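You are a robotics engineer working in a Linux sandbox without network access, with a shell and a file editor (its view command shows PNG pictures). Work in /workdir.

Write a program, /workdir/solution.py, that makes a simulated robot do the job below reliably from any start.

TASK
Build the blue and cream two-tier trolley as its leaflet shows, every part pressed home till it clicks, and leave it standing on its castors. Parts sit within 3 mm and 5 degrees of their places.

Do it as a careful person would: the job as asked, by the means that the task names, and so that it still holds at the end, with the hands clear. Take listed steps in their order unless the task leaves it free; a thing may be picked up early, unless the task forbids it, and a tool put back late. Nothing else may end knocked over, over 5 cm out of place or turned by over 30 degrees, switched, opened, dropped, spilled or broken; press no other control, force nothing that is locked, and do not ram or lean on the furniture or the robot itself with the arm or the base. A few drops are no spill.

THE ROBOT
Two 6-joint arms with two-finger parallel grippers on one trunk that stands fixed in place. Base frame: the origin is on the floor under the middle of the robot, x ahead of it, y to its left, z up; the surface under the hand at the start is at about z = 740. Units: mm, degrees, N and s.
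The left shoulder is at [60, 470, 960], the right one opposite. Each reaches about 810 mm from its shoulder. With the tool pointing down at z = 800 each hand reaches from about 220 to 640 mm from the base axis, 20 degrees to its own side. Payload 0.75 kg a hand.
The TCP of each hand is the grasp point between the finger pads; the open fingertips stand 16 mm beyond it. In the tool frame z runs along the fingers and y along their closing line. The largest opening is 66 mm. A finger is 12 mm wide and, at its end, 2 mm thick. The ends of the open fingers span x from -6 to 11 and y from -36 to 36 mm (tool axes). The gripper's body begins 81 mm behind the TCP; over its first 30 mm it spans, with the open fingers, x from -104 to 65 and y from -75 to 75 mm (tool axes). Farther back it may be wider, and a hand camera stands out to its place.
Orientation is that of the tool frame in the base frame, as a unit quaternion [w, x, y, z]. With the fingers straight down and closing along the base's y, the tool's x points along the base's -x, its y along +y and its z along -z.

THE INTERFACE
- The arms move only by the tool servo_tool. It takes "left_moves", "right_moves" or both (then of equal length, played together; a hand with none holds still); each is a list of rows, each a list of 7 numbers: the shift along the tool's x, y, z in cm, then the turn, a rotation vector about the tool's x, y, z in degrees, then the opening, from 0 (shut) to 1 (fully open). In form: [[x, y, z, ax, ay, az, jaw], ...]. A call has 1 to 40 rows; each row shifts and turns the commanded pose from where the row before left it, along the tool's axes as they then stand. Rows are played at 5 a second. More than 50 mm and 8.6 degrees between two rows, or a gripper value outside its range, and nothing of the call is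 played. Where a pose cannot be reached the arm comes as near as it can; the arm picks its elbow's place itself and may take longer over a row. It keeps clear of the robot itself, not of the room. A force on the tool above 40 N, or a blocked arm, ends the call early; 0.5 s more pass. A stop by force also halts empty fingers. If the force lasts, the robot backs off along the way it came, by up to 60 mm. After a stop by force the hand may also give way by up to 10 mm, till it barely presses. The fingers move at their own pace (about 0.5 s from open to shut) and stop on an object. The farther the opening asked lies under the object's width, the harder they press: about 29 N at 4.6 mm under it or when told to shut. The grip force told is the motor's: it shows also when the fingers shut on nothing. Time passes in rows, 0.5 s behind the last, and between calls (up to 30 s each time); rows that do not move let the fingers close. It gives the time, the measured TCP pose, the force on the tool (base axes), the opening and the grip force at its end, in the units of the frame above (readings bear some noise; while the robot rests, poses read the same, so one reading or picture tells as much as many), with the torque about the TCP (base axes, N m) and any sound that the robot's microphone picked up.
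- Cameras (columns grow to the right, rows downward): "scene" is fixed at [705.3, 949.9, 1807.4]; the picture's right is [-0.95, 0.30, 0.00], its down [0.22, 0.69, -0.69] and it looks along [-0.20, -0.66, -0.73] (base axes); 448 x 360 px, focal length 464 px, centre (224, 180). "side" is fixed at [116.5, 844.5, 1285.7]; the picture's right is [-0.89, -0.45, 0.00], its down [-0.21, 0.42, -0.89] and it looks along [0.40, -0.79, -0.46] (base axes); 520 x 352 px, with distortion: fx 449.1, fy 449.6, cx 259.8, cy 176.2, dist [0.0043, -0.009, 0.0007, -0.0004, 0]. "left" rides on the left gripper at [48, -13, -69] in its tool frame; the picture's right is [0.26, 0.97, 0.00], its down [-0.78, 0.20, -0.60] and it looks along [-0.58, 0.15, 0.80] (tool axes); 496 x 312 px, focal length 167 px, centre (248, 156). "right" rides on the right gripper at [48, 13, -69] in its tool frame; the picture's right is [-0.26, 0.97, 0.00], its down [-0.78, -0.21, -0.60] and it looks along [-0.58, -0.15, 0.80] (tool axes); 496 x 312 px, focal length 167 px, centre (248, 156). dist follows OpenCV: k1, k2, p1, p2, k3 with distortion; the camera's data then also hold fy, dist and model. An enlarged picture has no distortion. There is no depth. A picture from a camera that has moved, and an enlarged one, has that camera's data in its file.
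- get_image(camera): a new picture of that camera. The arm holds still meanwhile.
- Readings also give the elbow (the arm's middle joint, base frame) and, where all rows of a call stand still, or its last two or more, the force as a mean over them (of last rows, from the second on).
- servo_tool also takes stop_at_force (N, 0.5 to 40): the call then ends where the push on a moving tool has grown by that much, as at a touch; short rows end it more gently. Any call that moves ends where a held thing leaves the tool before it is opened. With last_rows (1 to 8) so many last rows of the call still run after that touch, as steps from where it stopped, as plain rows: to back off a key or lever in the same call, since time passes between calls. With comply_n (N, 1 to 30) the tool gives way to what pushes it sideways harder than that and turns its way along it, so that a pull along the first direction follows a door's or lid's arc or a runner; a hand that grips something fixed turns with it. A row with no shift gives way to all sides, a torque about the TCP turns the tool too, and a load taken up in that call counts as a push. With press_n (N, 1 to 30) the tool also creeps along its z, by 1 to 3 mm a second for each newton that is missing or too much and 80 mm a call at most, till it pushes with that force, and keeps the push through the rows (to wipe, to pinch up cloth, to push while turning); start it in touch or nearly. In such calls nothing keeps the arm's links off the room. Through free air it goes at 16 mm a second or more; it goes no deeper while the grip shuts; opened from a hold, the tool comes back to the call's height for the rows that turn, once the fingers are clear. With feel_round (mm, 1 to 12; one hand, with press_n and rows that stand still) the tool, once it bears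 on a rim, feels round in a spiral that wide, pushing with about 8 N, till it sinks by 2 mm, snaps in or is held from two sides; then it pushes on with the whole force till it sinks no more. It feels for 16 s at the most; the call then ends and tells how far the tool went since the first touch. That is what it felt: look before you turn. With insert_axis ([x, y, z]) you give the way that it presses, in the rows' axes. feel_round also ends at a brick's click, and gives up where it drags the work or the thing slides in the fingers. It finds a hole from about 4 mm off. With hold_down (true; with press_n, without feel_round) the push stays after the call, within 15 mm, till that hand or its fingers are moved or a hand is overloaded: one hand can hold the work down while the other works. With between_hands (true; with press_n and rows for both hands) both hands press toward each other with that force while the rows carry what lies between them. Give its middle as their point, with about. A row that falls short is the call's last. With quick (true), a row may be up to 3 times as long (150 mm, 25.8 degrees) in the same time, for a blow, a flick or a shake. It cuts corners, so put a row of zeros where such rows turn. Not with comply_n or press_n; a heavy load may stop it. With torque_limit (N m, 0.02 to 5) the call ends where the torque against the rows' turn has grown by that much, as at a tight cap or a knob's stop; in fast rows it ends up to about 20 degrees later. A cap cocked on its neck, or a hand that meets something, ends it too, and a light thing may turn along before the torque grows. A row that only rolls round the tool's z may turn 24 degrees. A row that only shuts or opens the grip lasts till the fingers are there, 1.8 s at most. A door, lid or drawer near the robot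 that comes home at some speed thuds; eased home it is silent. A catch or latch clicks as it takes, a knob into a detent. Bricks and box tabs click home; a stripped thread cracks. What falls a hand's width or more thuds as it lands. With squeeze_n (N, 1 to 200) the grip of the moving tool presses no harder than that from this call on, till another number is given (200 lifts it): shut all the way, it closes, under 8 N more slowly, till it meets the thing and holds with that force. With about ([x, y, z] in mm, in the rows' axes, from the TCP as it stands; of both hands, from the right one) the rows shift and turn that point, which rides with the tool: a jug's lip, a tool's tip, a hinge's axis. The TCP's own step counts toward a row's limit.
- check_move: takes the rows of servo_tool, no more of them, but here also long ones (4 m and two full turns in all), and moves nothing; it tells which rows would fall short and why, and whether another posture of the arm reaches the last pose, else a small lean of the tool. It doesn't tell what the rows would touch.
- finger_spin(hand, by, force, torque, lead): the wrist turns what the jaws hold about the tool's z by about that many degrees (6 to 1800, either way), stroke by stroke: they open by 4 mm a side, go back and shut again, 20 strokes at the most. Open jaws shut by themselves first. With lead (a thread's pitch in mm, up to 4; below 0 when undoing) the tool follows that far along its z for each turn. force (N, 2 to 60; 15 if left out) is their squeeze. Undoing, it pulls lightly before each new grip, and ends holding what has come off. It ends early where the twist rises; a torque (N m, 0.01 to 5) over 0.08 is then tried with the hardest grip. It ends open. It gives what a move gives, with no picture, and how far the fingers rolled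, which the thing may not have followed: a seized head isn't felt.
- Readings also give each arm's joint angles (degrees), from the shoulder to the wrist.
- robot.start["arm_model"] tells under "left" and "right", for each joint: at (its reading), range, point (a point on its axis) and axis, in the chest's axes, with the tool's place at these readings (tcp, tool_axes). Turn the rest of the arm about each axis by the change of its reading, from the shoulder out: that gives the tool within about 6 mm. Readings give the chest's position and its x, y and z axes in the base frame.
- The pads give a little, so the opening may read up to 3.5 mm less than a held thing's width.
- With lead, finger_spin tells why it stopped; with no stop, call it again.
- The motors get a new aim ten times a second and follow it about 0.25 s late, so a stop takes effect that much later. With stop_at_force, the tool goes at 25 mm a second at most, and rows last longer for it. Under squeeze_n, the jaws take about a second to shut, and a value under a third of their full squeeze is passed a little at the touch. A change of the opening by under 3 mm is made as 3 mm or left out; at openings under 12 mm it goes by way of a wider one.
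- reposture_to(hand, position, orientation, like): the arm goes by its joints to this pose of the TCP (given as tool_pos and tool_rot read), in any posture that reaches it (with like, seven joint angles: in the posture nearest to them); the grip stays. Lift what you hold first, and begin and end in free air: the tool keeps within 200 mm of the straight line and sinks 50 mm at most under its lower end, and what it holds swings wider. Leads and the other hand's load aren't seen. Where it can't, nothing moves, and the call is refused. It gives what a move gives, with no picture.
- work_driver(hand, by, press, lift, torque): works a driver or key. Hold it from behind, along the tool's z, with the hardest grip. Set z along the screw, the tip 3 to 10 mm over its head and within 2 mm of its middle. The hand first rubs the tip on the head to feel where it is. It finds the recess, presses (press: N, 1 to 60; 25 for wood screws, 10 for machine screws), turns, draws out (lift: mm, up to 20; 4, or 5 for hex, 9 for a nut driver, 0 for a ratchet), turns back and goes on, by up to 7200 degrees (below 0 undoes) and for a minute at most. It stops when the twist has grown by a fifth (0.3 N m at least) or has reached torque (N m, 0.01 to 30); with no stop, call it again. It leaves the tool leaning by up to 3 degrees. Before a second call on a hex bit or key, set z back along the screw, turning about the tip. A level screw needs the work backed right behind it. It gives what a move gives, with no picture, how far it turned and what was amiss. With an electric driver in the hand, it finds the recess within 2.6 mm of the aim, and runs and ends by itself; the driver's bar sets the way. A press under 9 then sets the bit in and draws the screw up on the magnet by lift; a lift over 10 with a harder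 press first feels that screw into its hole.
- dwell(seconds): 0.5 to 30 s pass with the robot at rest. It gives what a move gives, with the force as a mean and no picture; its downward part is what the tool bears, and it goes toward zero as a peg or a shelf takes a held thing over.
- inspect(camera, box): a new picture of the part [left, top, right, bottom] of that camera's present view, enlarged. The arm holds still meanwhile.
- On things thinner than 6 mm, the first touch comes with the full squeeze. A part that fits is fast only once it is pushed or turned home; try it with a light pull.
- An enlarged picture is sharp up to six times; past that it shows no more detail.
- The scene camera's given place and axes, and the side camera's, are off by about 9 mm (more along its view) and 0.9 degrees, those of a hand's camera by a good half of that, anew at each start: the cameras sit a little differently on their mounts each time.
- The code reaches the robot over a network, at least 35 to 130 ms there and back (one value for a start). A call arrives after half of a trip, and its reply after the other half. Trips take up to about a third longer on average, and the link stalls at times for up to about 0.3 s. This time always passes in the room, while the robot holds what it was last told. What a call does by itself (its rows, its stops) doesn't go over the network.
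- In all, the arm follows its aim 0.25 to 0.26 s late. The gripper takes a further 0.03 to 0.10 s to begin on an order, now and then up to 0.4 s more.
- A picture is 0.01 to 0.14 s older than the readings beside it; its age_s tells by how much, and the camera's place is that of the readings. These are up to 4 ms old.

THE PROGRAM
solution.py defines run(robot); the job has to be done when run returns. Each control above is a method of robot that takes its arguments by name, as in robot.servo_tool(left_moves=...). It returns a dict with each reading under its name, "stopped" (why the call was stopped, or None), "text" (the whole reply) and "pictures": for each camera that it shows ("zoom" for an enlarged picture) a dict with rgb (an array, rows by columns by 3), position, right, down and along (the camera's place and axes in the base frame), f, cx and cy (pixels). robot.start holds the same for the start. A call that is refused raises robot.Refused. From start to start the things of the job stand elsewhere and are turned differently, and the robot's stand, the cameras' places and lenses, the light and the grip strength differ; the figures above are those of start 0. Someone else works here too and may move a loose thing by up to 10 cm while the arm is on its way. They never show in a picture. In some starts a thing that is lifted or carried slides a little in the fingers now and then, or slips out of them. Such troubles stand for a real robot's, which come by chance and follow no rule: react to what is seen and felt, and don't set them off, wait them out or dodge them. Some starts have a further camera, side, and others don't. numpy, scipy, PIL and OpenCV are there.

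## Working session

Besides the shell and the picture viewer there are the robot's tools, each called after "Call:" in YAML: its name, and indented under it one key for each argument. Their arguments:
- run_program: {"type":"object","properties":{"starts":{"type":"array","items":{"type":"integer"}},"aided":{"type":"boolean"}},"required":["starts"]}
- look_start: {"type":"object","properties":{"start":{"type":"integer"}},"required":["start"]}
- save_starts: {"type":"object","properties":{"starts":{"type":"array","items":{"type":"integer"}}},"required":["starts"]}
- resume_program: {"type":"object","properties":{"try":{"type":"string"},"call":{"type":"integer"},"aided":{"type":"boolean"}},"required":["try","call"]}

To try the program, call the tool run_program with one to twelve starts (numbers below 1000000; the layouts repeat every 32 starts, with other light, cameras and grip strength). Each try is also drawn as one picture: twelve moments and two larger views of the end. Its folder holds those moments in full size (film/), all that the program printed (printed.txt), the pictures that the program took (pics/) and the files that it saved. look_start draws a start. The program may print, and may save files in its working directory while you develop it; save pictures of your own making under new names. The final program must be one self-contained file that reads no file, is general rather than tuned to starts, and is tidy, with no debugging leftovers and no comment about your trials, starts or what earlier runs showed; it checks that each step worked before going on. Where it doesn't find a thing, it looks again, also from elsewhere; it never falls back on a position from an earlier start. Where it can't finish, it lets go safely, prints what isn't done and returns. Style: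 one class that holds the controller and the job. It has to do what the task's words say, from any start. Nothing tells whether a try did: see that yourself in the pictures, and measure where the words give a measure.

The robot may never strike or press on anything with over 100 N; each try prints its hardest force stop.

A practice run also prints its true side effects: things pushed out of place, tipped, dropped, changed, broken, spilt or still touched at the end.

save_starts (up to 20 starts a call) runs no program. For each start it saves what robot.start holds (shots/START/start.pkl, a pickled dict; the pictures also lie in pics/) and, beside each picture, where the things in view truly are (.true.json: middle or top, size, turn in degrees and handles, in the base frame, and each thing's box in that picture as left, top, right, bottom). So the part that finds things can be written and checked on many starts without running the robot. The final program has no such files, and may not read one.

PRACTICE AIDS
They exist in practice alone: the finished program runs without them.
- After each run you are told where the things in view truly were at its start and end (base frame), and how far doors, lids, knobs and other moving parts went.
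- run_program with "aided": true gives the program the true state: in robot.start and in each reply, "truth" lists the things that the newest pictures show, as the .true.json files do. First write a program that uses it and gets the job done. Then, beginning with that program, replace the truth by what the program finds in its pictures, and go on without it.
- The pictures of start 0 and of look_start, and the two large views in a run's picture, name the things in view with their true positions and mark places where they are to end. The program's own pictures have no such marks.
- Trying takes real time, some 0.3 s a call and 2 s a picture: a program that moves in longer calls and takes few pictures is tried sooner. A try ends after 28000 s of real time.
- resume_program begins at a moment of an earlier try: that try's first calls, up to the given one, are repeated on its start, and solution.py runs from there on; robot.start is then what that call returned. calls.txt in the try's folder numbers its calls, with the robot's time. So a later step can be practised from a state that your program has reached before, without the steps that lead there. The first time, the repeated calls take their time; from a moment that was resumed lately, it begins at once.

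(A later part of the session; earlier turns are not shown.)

Call:
run_program:
  starts: [228,229,230,231,232,233,234,235]

```text
start 228: the program ran to its end; ended at 2160 s after 1391 calls; force stops 0; side effects: none; picture: runs/081_start228/film.png
truly, at the start (base frame, mm): blue trolley tray middle [550.0, 60.0, 757.0], turned -90.0 degrees; blue castor middle [390.0, 528.0, 749.0], turned 162.0 degrees; blue castor middle [522.0, 520.0, 749.0], turned -163.0 degrees; blue castor middle [374.0, 175.0, 749.0], turned -168.0 degrees; cream tube middle [565.0, 437.0, 762.0], turned -82.0 degrees; cream tube middle [571.0, 393.0, 762.0], turned -82.0 degrees; cream tube middle [577.0, 348.0, 762.0], turned -82.0 degrees; cream tube middle [583.0, 303.0, 762.0], turned -82.0 degrees; cream trolley tray middle [503.0, -370.0, 757.0], turned -112.0 degrees; blue end cap middle [656.0, 239.0, 749.0], turned -97.0 degrees; blue end cap middle [469.0, -156.0, 749.0], turned -70.0 degrees; blue end cap middle [390.0, -142.0, 749.0], turned -101.0 degrees; blue end cap middle [422.0, 7.0, 749.0], turned -105.0 degrees; third blue castor wheel middle [401.0, 181.0, 756.0], turned to -1.9 degrees (shut 0.0, open 360.0); third blue castor swivel middle [395.0, 180.0, 755.0], turned to 0.3 degrees (shut 0.0, open 360.0); castor block middle [395.0, 370.0, 751.0], turned -90.0 degrees
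truly, at the end (base frame, mm): blue trolley tray middle [506.0, -1.0, 792.0], turned -87.0 degrees; blue castor middle [434.0, -145.0, 781.0], turned 94.0 degrees; blue castor middle [578.0, 143.0, 781.0], turned -177.0 degrees; cream tube middle [419.0, 134.0, 883.0], turned -175.0 degrees; cream tube middle [578.0, 143.0, 883.0], turned 12.0 degrees; cream tube middle [434.0, -145.0, 883.0], turned 140.0 degrees; cream tube middle [593.0, -137.0, 883.0], turned 178.0 degrees; cream trolley tray middle [506.0, -1.0, 974.0], turned -87.0 degrees; blue end cap middle [578.0, 142.0, 993.0], turned 116.0 degrees; blue end cap middle [433.0, -145.0, 993.0], turned -72.0 degrees; blue end cap middle [419.0, 134.0, 993.0], turned 170.0 degrees; blue end cap middle [592.0, -137.0, 993.0], turned -116.0 degrees; castor block middle [395.0, 370.0, 751.0], turned -90.0 degrees; tube rest middle [573.0, 371.0, 751.0], turned -82.0 degrees
truly, parts that move: third blue castor wheel turns from 0 (shut) to 360 (open) degrees: -1.9 at the start, -106.5 to 23.8 on the way, -106.5 at the end; third blue castor swivel turns from 0 (shut) to 360 (open) degrees: 0.3 at the start, -10.1 to 25.1 on the way, 21 at the end; first blue castor wheel turns from 0 (shut) to 360 (open) degrees: -3.5 at the start, -84.5 to -1.3 on the way, -74 at the end; fourth blue castor swivel turns from 0 (shut) to 360 (open) degrees: -0 at the start, -89.3 to 63.7 on the way, 63.7 at the end; first blue castor swivel turns from 0 (shut) to 360 (open) degrees: 0 at the start, -29.4 to 0.7 on the way, -16.2 at the end; second blue castor wheel turns from 0 (shut) to 360 (open) degrees: -1.9 at the start, -177.8 to -1.8 on the way, -176.2 at the end; second blue castor swivel turns from 0 (shut) to 360 (open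) degrees: 0.3 at the start, -118 to 0.3 on the way, -118 at the end; fourth blue castor wheel turns from 0 (shut) to 360 (open) degrees: -6.5 at the start, -209.6 to 22.1 on the way, -208.4 at the end
The trolley is built.

start 229: the program ran to its end; ended at 2214 s after 1421 calls; force stops 0; side effects: none; picture: runs/081_start229/film.png
truly, at the start (base frame, mm): blue trolley tray middle [500.0, -40.0, 757.0], turned -90.0 degrees; blue castor middle [468.0, 376.0, 749.0], turned 6.0 degrees; blue castor middle [619.0, 106.0, 750.0], turned 3.0 degrees; blue castor middle [535.0, 433.0, 749.0], turned -127.0 degrees; blue castor middle [386.0, 61.0, 749.0], turned -163.0 degrees; cream tube middle [512.0, 322.0, 762.0], turned -87.0 degrees; cream tube middle [515.0, 277.0, 762.0], turned -87.0 degrees; cream tube middle [517.0, 232.0, 762.0], turned -87.0 degrees; cream tube middle [520.0, 187.0, 762.0], turned -87.0 degrees; cream trolley tray middle [403.0, -370.0, 757.0], turned -92.0 degrees; blue end cap middle [278.0, -295.0, 749.0], turned -137.0 degrees; blue end cap middle [300.0, 60.0, 749.0], turned -95.0 degrees; blue end cap middle [595.0, -219.0, 749.0], turned -17.0 degrees; blue end cap middle [360.0, 108.0, 749.0], turned 81.0 degrees; fourth blue castor wheel middle [393.0, 64.0, 777.0], turned to 0.7 degrees (shut 0.0, open 360.0); fourth blue castor swivel middle [391.0, 64.0, 771.0], turned to 1.1 degrees (shut 0.0, open 360.0)
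truly, at the end (base frame, mm): blue trolley tray middle [440.0, -20.0, 792.0], turned -89.0 degrees; blue castor middle [522.0, -159.0, 781.0], turned -178.0 degrees; blue castor middle [359.0, 119.0, 781.0], turned -80.0 degrees; blue castor middle [363.0, -161.0, 781.0], turned -146.0 degrees; blue castor middle [518.0, 121.0, 781.0], turned 169.0 degrees; cream tube middle [359.0, 119.0, 883.0], turned -162.0 degrees; cream tube middle [518.0, 121.0, 883.0], turned -142.0 degrees; cream tube middle [363.0, -161.0, 883.0], turned -105.0 degrees; cream tube middle [522.0, -159.0, 883.0], turned 167.0 degrees; cream trolley tray middle [440.0, -20.0, 974.0], turned 91.0 degrees; blue end cap middle [522.0, -159.0, 993.0], turned -79.0 degrees; blue end cap middle [359.0, 119.0, 993.0], turned 17.0 degrees; blue end cap middle [363.0, -161.0, 993.0], turned -13.0 degrees; blue end cap middle [518.0, 121.0, 993.0], turned 77.0 degrees; castor block middle [345.0, 270.0, 751.0], turned -90.0 degrees; third blue castor swivel middle [369.0, -161.0, 760.0], turned to 37.8 degrees (shut 0.0, open 360.0)
truly, parts that move: fourth blue castor wheel turns from 0 (shut) to 360 (open) degrees: 0.7 at the start, -120 to 26.9 on the way, -68.9 at the end; fourth blue castor swivel turns from 0 (shut) to 360 (open) degrees: 1.1 at the start, -12.9 to 27.2 on the way, 27.2 at the end; first blue castor wheel turns from 0 (shut) to 360 (open) degrees: -3.5 at the start, -102.9 to -3 on the way, -73.5 at the end; first blue castor swivel turns from 0 (shut) to 360 (open) degrees: 0 at the start, -2.3 to 19.4 on the way, 11.6 at the end; third blue castor wheel turns from 0 (shut) to 360 (open) degrees: -2.3 at the start, -215.4 to -2.1 on the way, -213.9 at the end; third blue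 castor swivel turns from 0 (shut) to 360 (open) degrees: 0 at the start, 0 to 54.1 on the way, 37.8 at the end; second blue castor wheel turns from 0 (shut) to 360 (open) degrees: -0.1 at the start, -32.4 to 537.4 on the way, 516.5 at the end; second blue castor swivel turns from 0 (shut) to 360 (open) degrees: 0.5 at the start, -134.1 to 0.7 on the way, -134.1 at the end
The trolley is built.

start 230: the program ran to its end; ended at 1976 s after 1302 calls; force stops 0; side effects: none; picture: runs/081_start230/film.png
truly, at the start (base frame, mm): blue trolley tray middle [501.0, -90.0, 757.0], turned -90.0 degrees; blue castor middle [433.0, 271.0, 749.0], turned 172.0 degrees; blue castor middle [286.0, 65.0, 749.0], turned -44.0 degrees; blue castor middle [600.0, 85.0, 750.0], turned 75.0 degrees; blue castor middle [357.0, 45.0, 752.0], turned 169.0 degrees; cream tube middle [574.0, 320.0, 762.0], turned -86.0 degrees; cream tube middle [577.0, 275.0, 762.0], turned -86.0 degrees; cream tube middle [581.0, 230.0, 762.0], turned -86.0 degrees; cream tube middle [584.0, 185.0, 762.0], turned -86.0 degrees; cream trolley tray middle [488.0, -425.0, 757.0], turned -170.0 degrees; blue end cap middle [378.0, -77.0, 749.0], turned -105.0 degrees; blue end cap middle [379.0, -192.0, 749.0], turned -20.0 degrees; blue end cap middle [424.0, 149.0, 749.0], turned -13.0 degrees; blue end cap middle [415.0, -276.0, 749.0], turned 36.0 degrees; cap strip middle [320.0, -130.0, 747.0], turned -90.0 degrees; second blue castor wheel middle [265.0, 84.0, 756.0], turned to -1.9 degrees (shut 0.0, open 360.0)
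truly, at the end (base frame, mm): blue trolley tray middle [453.0, -79.0, 792.0], turned -91.0 degrees; blue castor middle [530.0, -220.0, 781.0], turned -168.0 degrees; blue castor middle [536.0, 60.0, 781.0], turned -179.0 degrees; blue castor middle [371.0, -217.0, 781.0], turned 179.0 degrees; blue castor middle [377.0, 63.0, 781.0], turned -121.0 degrees; cream tube middle [377.0, 63.0, 883.0], turned 55.0 degrees; cream tube middle [536.0, 60.0, 883.0], turned 15.0 degrees; cream tube middle [371.0, -217.0, 883.0], turned 72.0 degrees; cream tube middle [530.0, -220.0, 883.0], turned -148.0 degrees; cream trolley tray middle [453.0, -79.0, 974.0], turned -91.0 degrees; blue end cap middle [536.0, 60.0, 993.0], turned 91.0 degrees; blue end cap middle [530.0, -220.0, 993.0], turned -109.0 degrees; blue end cap middle [371.0, -217.0, 993.0], turned 126.0 degrees; blue end cap middle [377.0, 63.0, 993.0], turned 118.0 degrees; third blue castor swivel middle [377.0, -215.0, 760.0], turned to -13.3 degrees (shut 0.0, open 360.0); third blue castor wheel middle [379.0, -215.0, 753.0], turned to -278.2 degrees (shut 0.0, open 360.0)
truly, parts that move: second blue castor wheel turns from 0 (shut) to 360 (open) degrees: -1.9 at the start, -70.3 to -1.7 on the way, -55.9 at the end; fourth blue castor swivel turns from 0 (shut) to 360 (open) degrees: 0.5 at the start, -0.1 to 75.2 on the way, 63 at the end; first blue castor swivel turns from 0 (shut) to 360 (open) degrees: 0 at the start, -6.9 to 13.8 on the way, 5.9 at the end; first blue castor wheel turns from 0 (shut) to 360 (open) degrees: -3.5 at the start, -114.7 to -3.5 on the way, -114.7 at the end; fourth blue castor wheel turns from 0 (shut) to 360 (open) degrees: 3.2 at the start, -230.5 to 4.9 on the way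, -230.4 at the end; third blue castor wheel turns from 0 (shut) to 360 (open) degrees: -0.3 at the start, -283.6 to -0.3 on the way, -278.2 at the end; second blue castor swivel turns from 0 (shut) to 360 (open) degrees: 0.3 at the start, -14 to 7.8 on the way, 6.4 at the end; third blue castor swivel turns from 0 (shut) to 360 (open) degrees: -20.7 at the start, -34.4 to 61.7 on the way, -13.3 at the end
The trolley is built.

start 231: the program ran to its end; ended at 2429 s after 1576 calls; force stops 0; side effects: none; picture: runs/081_start231/film.png
truly, at the start (base frame, mm): blue trolley tray middle [500.0, 10.0, 757.0], turned -90.0 degrees; blue castor middle [389.0, 64.0, 752.0], turned -25.0 degrees; blue castor middle [296.0, 246.0, 748.0], turned 111.0 degrees; blue castor middle [281.0, 326.0, 749.0], turned -95.0 degrees; blue castor middle [419.0, 375.0, 749.0], turned 28.0 degrees; cream tube middle [593.0, 418.0, 762.0], turned -82.0 degrees; cream tube middle [599.0, 373.0, 762.0], turned -82.0 degrees; cream tube middle [606.0, 329.0, 762.0], turned -82.0 degrees; cream tube middle [612.0, 284.0, 762.0], turned -82.0 degrees; cream trolley tray middle [488.0, -308.0, 757.0], turned -4.0 degrees; blue end cap middle [277.0, -267.0, 749.0], turned 34.0 degrees; blue end cap middle [380.0, -37.0, 749.0], turned -10.0 degrees; blue end cap middle [308.0, -176.0, 749.0], turned 167.0 degrees; blue end cap middle [304.0, 162.0, 749.0], turned 53.0 degrees; cap strip middle [320.0, -30.0, 747.0], turned -90.0 degrees; first blue castor wheel middle [369.0, 43.0, 752.0], turned to 35.4 degrees (shut 0.0, open 360.0)
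truly, at the end (base frame, mm): blue trolley tray middle [444.0, 8.0, 792.0], turned -91.0 degrees; blue castor middle [525.0, 147.0, 781.0], turned -63.0 degrees; blue castor middle [362.0, -130.0, 781.0], turned 89.0 degrees; blue castor middle [521.0, -133.0, 781.0], turned 179.0 degrees; cream tube middle [366.0, 149.0, 883.0], turned -34.0 degrees; cream tube middle [525.0, 147.0, 883.0], turned 33.0 degrees; cream tube middle [362.0, -130.0, 883.0], turned 147.0 degrees; cream tube middle [521.0, -133.0, 883.0], turned 89.0 degrees; cream trolley tray middle [444.0, 8.0, 974.0], turned 89.0 degrees; blue end cap middle [521.0, -133.0, 993.0], turned -99.0 degrees; blue end cap middle [525.0, 147.0, 993.0], turned 62.0 degrees; blue end cap middle [362.0, -131.0, 993.0], turned -34.0 degrees; blue end cap middle [366.0, 149.0, 993.0], turned 143.0 degrees; castor block middle [345.0, 320.0, 751.0], turned -90.0 degrees; third blue castor swivel middle [360.0, 151.0, 760.0], turned to 10.1 degrees (shut 0.0, open 360.0); third blue castor wheel middle [358.0, 151.0, 753.0], turned to 548.5 degrees (shut 0.0, open 360.0)
truly, parts that move: first blue castor wheel turns from 0 (shut) to 360 (open) degrees: 35.4 at the start, -129.2 to 44.3 on the way, -109.9 at the end; first blue castor swivel turns from 0 (shut) to 360 (open) degrees: -0 at the start, -0.1 to 126.7 on the way, 125.3 at the end; second blue castor wheel turns from 0 (shut) to 360 (open) degrees: -13.9 at the start, -105.1 to 145 on the way, -105.1 at the end; second blue castor swivel turns from 0 (shut) to 360 (open) degrees: 4.6 at the start, -115.2 to 8.6 on the way, -115.2 at the end; third blue castor swivel turns from 0 (shut) to 360 (open) degrees: 0.3 at the start, 0.3 to 27.5 on the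 way, 10.1 at the end; fourth blue castor wheel turns from 0 (shut) to 360 (open) degrees: -2.8 at the start, -94.4 to -2.8 on the way, -77.4 at the end; fourth blue castor swivel turns from 0 (shut) to 360 (open) degrees: 0.3 at the start, -14 to 8.3 on the way, -5.9 at the end; third blue castor wheel turns from 0 (shut) to 360 (open) degrees: -1.9 at the start, -132 to 549 on the way, 548.5 at the end
Trouble: a part could not be handed over.
The trolley is built.

start 232: the program ran to its end; ended at 2013 s after 1327 calls; force stops 0; side effects: none; picture: runs/081_start232/film.png
truly, at the start (base frame, mm): blue trolley tray middle [500.0, 60.0, 757.0], turned -90.0 degrees; blue castor middle [397.0, 379.0, 750.0], turned -6.0 degrees; blue castor middle [510.0, 254.0, 749.0], turned -99.0 degrees; blue castor middle [436.0, 257.0, 749.0], turned 38.0 degrees; blue castor middle [634.0, 517.0, 749.0], turned 20.0 degrees; cream tube middle [518.0, 459.0, 762.0], turned -90.0 degrees; cream tube middle [518.0, 414.0, 762.0], turned -90.0 degrees; cream tube middle [518.0, 369.0, 762.0], turned -90.0 degrees; cream tube middle [518.0, 324.0, 762.0], turned -90.0 degrees; cream trolley tray middle [447.0, -290.0, 757.0], turned 14.0 degrees; blue end cap middle [383.0, 215.0, 749.0], turned 94.0 degrees; blue end cap middle [398.0, -121.0, 749.0], turned 159.0 degrees; blue end cap middle [378.0, 15.0, 749.0], turned 29.0 degrees; blue end cap middle [376.0, 157.0, 749.0], turned -129.0 degrees; first blue castor wheel middle [383.0, 384.0, 775.0], turned to -1.3 degrees (shut 0.0, open 360.0); first blue castor swivel middle [386.0, 383.0, 769.0], turned to 1.1 degrees (shut 0.0, open 360.0)
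truly, at the end (base frame, mm): blue trolley tray middle [433.0, 45.0, 792.0], turned -91.0 degrees; blue castor middle [512.0, -96.0, 781.0], turned 168.0 degrees; blue castor middle [355.0, 186.0, 781.0], turned 5.0 degrees; cream tube middle [355.0, 186.0, 883.0], turned -168.0 degrees; cream tube middle [514.0, 184.0, 883.0], turned -136.0 degrees; cream tube middle [353.0, -94.0, 883.0], turned -16.0 degrees; cream tube middle [512.0, -96.0, 883.0], turned -29.0 degrees; cream trolley tray middle [433.0, 45.0, 974.0], turned -91.0 degrees; blue end cap middle [355.0, 186.0, 993.0], turned 35.0 degrees; blue end cap middle [511.0, -96.0, 993.0], turned -80.0 degrees; blue end cap middle [352.0, -94.0, 993.0], turned 147.0 degrees; blue end cap middle [514.0, 184.0, 993.0], turned 87.0 degrees; castor block middle [345.0, 370.0, 751.0], turned -90.0 degrees; second blue castor swivel middle [350.0, 190.0, 760.0], turned to 39.6 degrees (shut 0.0, open 360.0); tube rest middle [518.0, 390.0, 751.0], turned -90.0 degrees; second blue castor wheel middle [348.0, 191.0, 753.0], turned to 586.6 degrees (shut 0.0, open 360.0)
truly, parts that move: first blue castor wheel turns from 0 (shut) to 360 (open) degrees: -1.3 at the start, -59.1 to 30.9 on the way, -59.1 at the end; first blue castor swivel turns from 0 (shut) to 360 (open) degrees: 1.1 at the start, -27.1 to 1.1 on the way, -16.9 at the end; third blue castor wheel turns from 0 (shut) to 360 (open) degrees: -1.9 at the start, -106.2 to 8.2 on the way, -106.2 at the end; third blue castor swivel turns from 0 (shut) to 360 (open) degrees: 0.3 at the start, -4.1 to 23.8 on the way, 23.8 at the end; second blue castor wheel turns from 0 (shut) to 360 (open) degrees: -3.1 at the start, -83.7 to 586.8 on the way,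 586.6 at the end; second blue castor swivel turns from 0 (shut) to 360 (open) degrees: 0.4 at the start, -1.5 to 46.6 on the way, 39.6 at the end; fourth blue castor wheel turns from 0 (shut) to 360 (open) degrees: -2.8 at the start, -232.7 to 0.1 on the way, -232.4 at the end; fourth blue castor swivel turns from 0 (shut) to 360 (open) degrees: 0.3 at the start, 0.3 to 30.5 on the way, 19.6 at the end
The trolley is built.

start 233: the program ran to its end; ended at 1871 s after 1263 calls; force stops 0; side effects: none; picture: runs/081_start233/film.png
truly, at the start (base frame, mm): blue trolley tray middle [500.0, -90.0, 757.0], turned -90.0 degrees; blue castor middle [423.0, 152.0, 752.0], turned -27.0 degrees; blue castor middle [635.0, 343.0, 749.0], turned 137.0 degrees; blue castor middle [368.0, 21.0, 749.0], turned -15.0 degrees; blue castor middle [421.0, 334.0, 749.0], turned -162.0 degrees; cream tube middle [619.0, 269.0, 762.0], turned -89.0 degrees; cream tube middle [620.0, 224.0, 762.0], turned -89.0 degrees; cream tube middle [620.0, 179.0, 762.0], turned -89.0 degrees; cream tube middle [621.0, 134.0, 762.0], turned -89.0 degrees; cream trolley tray middle [476.0, -508.0, 757.0], turned 101.0 degrees; blue end cap middle [367.0, -73.0, 749.0], turned -96.0 degrees; blue end cap middle [429.0, 93.0, 749.0], turned 103.0 degrees; blue end cap middle [564.0, -275.0, 749.0], turned -3.0 degrees; blue end cap middle [398.0, -264.0, 749.0], turned 1.0 degrees; third blue castor wheel middle [341.0, 28.0, 756.0], turned to -1.9 degrees (shut 0.0, open 360.0); third blue castor swivel middle [347.0, 27.0, 755.0], turned to 0.3 degrees (shut 0.0, open 360.0)
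truly, at the end (base frame, mm): blue trolley tray middle [449.0, -81.0, 792.0], turned -88.0 degrees; blue castor middle [522.0, 62.0, 781.0], turned 172.0 degrees; blue castor middle [534.0, -217.0, 781.0], turned -176.0 degrees; cream tube middle [363.0, 56.0, 883.0], turned -17.0 degrees; cream tube middle [522.0, 62.0, 883.0], turned 11.0 degrees; cream tube middle [375.0, -224.0, 883.0], turned -101.0 degrees; cream tube middle [534.0, -217.0, 883.0], turned -122.0 degrees; cream trolley tray middle [449.0, -81.0, 974.0], turned -88.0 degrees; blue end cap middle [363.0, 56.0, 993.0], turned -161.0 degrees; blue end cap middle [522.0, 62.0, 993.0], turned 105.0 degrees; blue end cap middle [534.0, -217.0, 993.0], turned -46.0 degrees; blue end cap middle [375.0, -224.0, 993.0], turned -84.0 degrees; second blue castor swivel middle [368.0, -224.0, 759.0], turned to 166.1 degrees (shut 0.0, open 360.0); second blue castor wheel middle [366.0, -224.0, 753.0], turned to 534.7 degrees (shut 0.0, open 360.0); castor block middle [345.0, 220.0, 751.0], turned -90.0 degrees
truly, parts that move: third blue castor wheel turns from 0 (shut) to 360 (open) degrees: -1.9 at the start, -71 to -1.9 on the way, -39.2 at the end; third blue castor swivel turns from 0 (shut) to 360 (open) degrees: 0.3 at the start, -22.1 to 18.4 on the way, 17.8 at the end; first blue castor wheel turns from 0 (shut) to 360 (open) degrees: 15 at the start, -83.7 to 27.3 on the way, -83.7 at the end; first blue castor swivel turns from 0 (shut) to 360 (open) degrees: 2 at the start, 2 to 186.8 on the way, 181.5 at the end; fourth blue castor swivel turns from 0 (shut) to 360 (open) degrees: 0.3 at the start, -25.5 to 5.3 on the way, -9 at the end; fourth blue castor wheel turns from 0 (shut) to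 360 (open) degrees: -2.8 at the start, -71.1 to -2.1 on the way, -20.1 at the end; second blue castor swivel turns from 0 (shut) to 360 (open) degrees: 0.1 at the start, -1.2 to 184.1 on the way, 166.1 at the end; second blue castor wheel turns from 0 (shut) to 360 (open) degrees: -2.4 at the start, -2.4 to 534.7 on the way, 534.7 at the end
The trolley is built.

start 234: the program ran to its end; ended at 1992 s after 1310 calls; force stops 0; side effects: none; picture: runs/081_start234/film.png
truly, at the start (base frame, mm): blue trolley tray middle [500.0, 60.0, 757.0], turned -90.0 degrees; blue castor middle [284.0, 517.0, 749.0], turned 55.0 degrees; blue castor middle [482.0, 262.0, 749.0], turned -11.0 degrees; blue castor middle [370.0, 173.0, 749.0], turned 35.0 degrees; blue castor middle [418.0, 461.0, 749.0], turned 39.0 degrees; cream tube middle [609.0, 467.0, 762.0], turned -106.0 degrees; cream tube middle [597.0, 424.0, 762.0], turned -106.0 degrees; cream tube middle [584.0, 380.0, 762.0], turned -106.0 degrees; cream tube middle [572.0, 337.0, 762.0], turned -106.0 degrees; cream trolley tray middle [514.0, -365.0, 757.0], turned -168.0 degrees; blue end cap middle [380.0, 128.0, 749.0], turned -70.0 degrees; blue end cap middle [428.0, 331.0, 749.0], turned -125.0 degrees; blue end cap middle [427.0, -133.0, 749.0], turned -94.0 degrees; blue end cap middle [315.0, 214.0, 749.0], turned -81.0 degrees; cap strip middle [320.0, 20.0, 747.0], turned -90.0 degrees; third blue castor wheel middle [347.0, 157.0, 756.0], turned to -1.9 degrees (shut 0.0, open 360.0)
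truly, at the end (base frame, mm): blue trolley tray middle [447.0, 7.0, 792.0], turned -92.0 degrees; blue castor middle [522.0, -136.0, 781.0], turned 169.0 degrees; blue castor middle [372.0, 149.0, 781.0], turned 74.0 degrees; blue castor middle [531.0, 144.0, 781.0], turned -165.0 degrees; blue castor middle [363.0, -131.0, 781.0], turned 173.0 degrees; cream tube middle [372.0, 149.0, 883.0], turned -36.0 degrees; cream tube middle [531.0, 144.0, 883.0], turned 8.0 degrees; cream tube middle [363.0, -131.0, 883.0], turned 165.0 degrees; cream tube middle [522.0, -136.0, 883.0], turned 112.0 degrees; cream trolley tray middle [447.0, 7.0, 974.0], turned 88.0 degrees; blue end cap middle [363.0, -131.0, 993.0], turned -102.0 degrees; blue end cap middle [372.0, 149.0, 993.0], turned 43.0 degrees; blue end cap middle [522.0, -136.0, 993.0], turned -109.0 degrees; blue end cap middle [531.0, 144.0, 993.0], turned 82.0 degrees; castor block middle [345.0, 370.0, 751.0], turned -90.0 degrees; second blue castor swivel middle [378.0, 146.0, 760.0], turned to -81.9 degrees (shut 0.0, open 360.0)
truly, parts that move: third blue castor wheel turns from 0 (shut) to 360 (open) degrees: -1.9 at the start, -81.7 to 25.3 on the way, -73 at the end; third blue castor swivel turns from 0 (shut) to 360 (open) degrees: 0.3 at the start, 0.3 to 27.8 on the way, 27.8 at the end; second blue castor wheel turns from 0 (shut) to 360 (open) degrees: -1.9 at the start, -201.5 to -1.2 on the way, -201.2 at the end; second blue castor swivel turns from 0 (shut) to 360 (open) degrees: 0.3 at the start, -116.3 to 14.4 on the way, -81.9 at the end; fourth blue castor wheel turns from 0 (shut) to 360 (open) degrees: -2.8 at the start, -274.6 to -2 on the way, -266.5 at the end; fourth blue castor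 swivel turns from 0 (shut) to 360 (open) degrees: 0.3 at the start, -27 to 5.3 on the way, -21.9 at the end; first blue castor swivel turns from 0 (shut) to 360 (open) degrees: 0 at the start, -21.8 to 6.6 on the way, -18.2 at the end; first blue castor wheel turns from 0 (shut) to 360 (open) degrees: -3.5 at the start, -85.9 to -3 on the way, -85.9 at the end
The trolley is built.

start 235: the program ran to its end; ended at 1870 s after 1261 calls; force stops 0; side effects: none; picture: runs/081_start235/film.png
truly, at the start (base frame, mm): blue trolley tray middle [500.0, -40.0, 757.0], turned -90.0 degrees; blue castor middle [427.0, 326.0, 752.0], turned -64.0 degrees; blue castor middle [357.0, 431.0, 749.0], turned -135.0 degrees; blue castor middle [419.0, 424.0, 749.0], turned -180.0 degrees; blue castor middle [416.0, 179.0, 749.0], turned -106.0 degrees; cream tube middle [544.0, 349.0, 762.0], turned -68.0 degrees; cream tube middle [561.0, 307.0, 762.0], turned -68.0 degrees; cream tube middle [578.0, 265.0, 762.0], turned -68.0 degrees; cream tube middle [594.0, 223.0, 762.0], turned -68.0 degrees; cream trolley tray middle [466.0, -429.0, 757.0], turned 4.0 degrees; blue end cap middle [373.0, -99.0, 749.0], turned 39.0 degrees; blue end cap middle [535.0, 137.0, 749.0], turned 21.0 degrees; blue end cap middle [411.0, 285.0, 749.0], turned -64.0 degrees; blue end cap middle [337.0, 84.0, 749.0], turned 150.0 degrees; cap strip middle [320.0, -80.0, 747.0], turned -90.0 degrees; fourth blue castor wheel middle [426.0, 205.0, 756.0], turned to -11.5 degrees (shut 0.0, open 360.0)
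truly, at the end (base frame, mm): blue trolley tray middle [454.0, -39.0, 792.0], turned -91.0 degrees; blue castor middle [377.0, 102.0, 781.0], turned 56.0 degrees; blue castor middle [531.0, -180.0, 781.0], turned 179.0 degrees; blue castor middle [372.0, -178.0, 781.0], turned 17.0 degrees; blue castor middle [536.0, 100.0, 781.0], turned 180.0 degrees; cream tube middle [377.0, 102.0, 883.0], turned 42.0 degrees; cream tube middle [536.0, 100.0, 883.0], turned 25.0 degrees; cream tube middle [372.0, -178.0, 883.0], turned 167.0 degrees; cream tube middle [531.0, -180.0, 883.0], turned -147.0 degrees; cream trolley tray middle [454.0, -39.0, 974.0], turned 89.0 degrees; blue end cap middle [372.0, -178.0, 993.0], turned -44.0 degrees; blue end cap middle [377.0, 102.0, 993.0], turned 16.0 degrees; blue end cap middle [536.0, 100.0, 993.0], turned -177.0 degrees; blue end cap middle [531.0, -180.0, 993.0], turned -96.0 degrees; castor block middle [345.0, 270.0, 751.0], turned -90.0 degrees; third blue castor swivel middle [366.0, -175.0, 760.0], turned to 37.5 degrees (shut 0.0, open 360.0)
truly, parts that move: fourth blue castor wheel turns from 0 (shut) to 360 (open) degrees: -11.5 at the start, -96.5 to -11.5 on the way, -79.9 at the end; fourth blue castor swivel turns from 0 (shut) to 360 (open) degrees: -2.5 at the start, -26.7 to 1 on the way, -9.5 at the end; second blue castor wheel turns from 0 (shut) to 360 (open) degrees: -2.4 at the start, -73 to -2.4 on the way, -73 at the end; second blue castor swivel turns from 0 (shut) to 360 (open) degrees: 0.1 at the start, -18.1 to 6.3 on the way, -12.4 at the end; first blue castor wheel turns from 0 (shut) to 360 (open) degrees: -1.9 at the start, -2.9 to 501.5 on the way, 497 at the end; first blue castor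 swivel turns from 0 (shut) to 360 (open) degrees: -1.4 at the start, -1.4 to 74.3 on the way, 47.8 at the end; third blue castor wheel turns from 0 (shut) to 360 (open) degrees: -1.9 at the start, -1.9 to 534.2 on the way, 534.2 at the end; third blue castor swivel turns from 0 (shut) to 360 (open) degrees: 0.3 at the start, -0.8 to 40.7 on the way, 37.5 at the end
The trolley is built.
```

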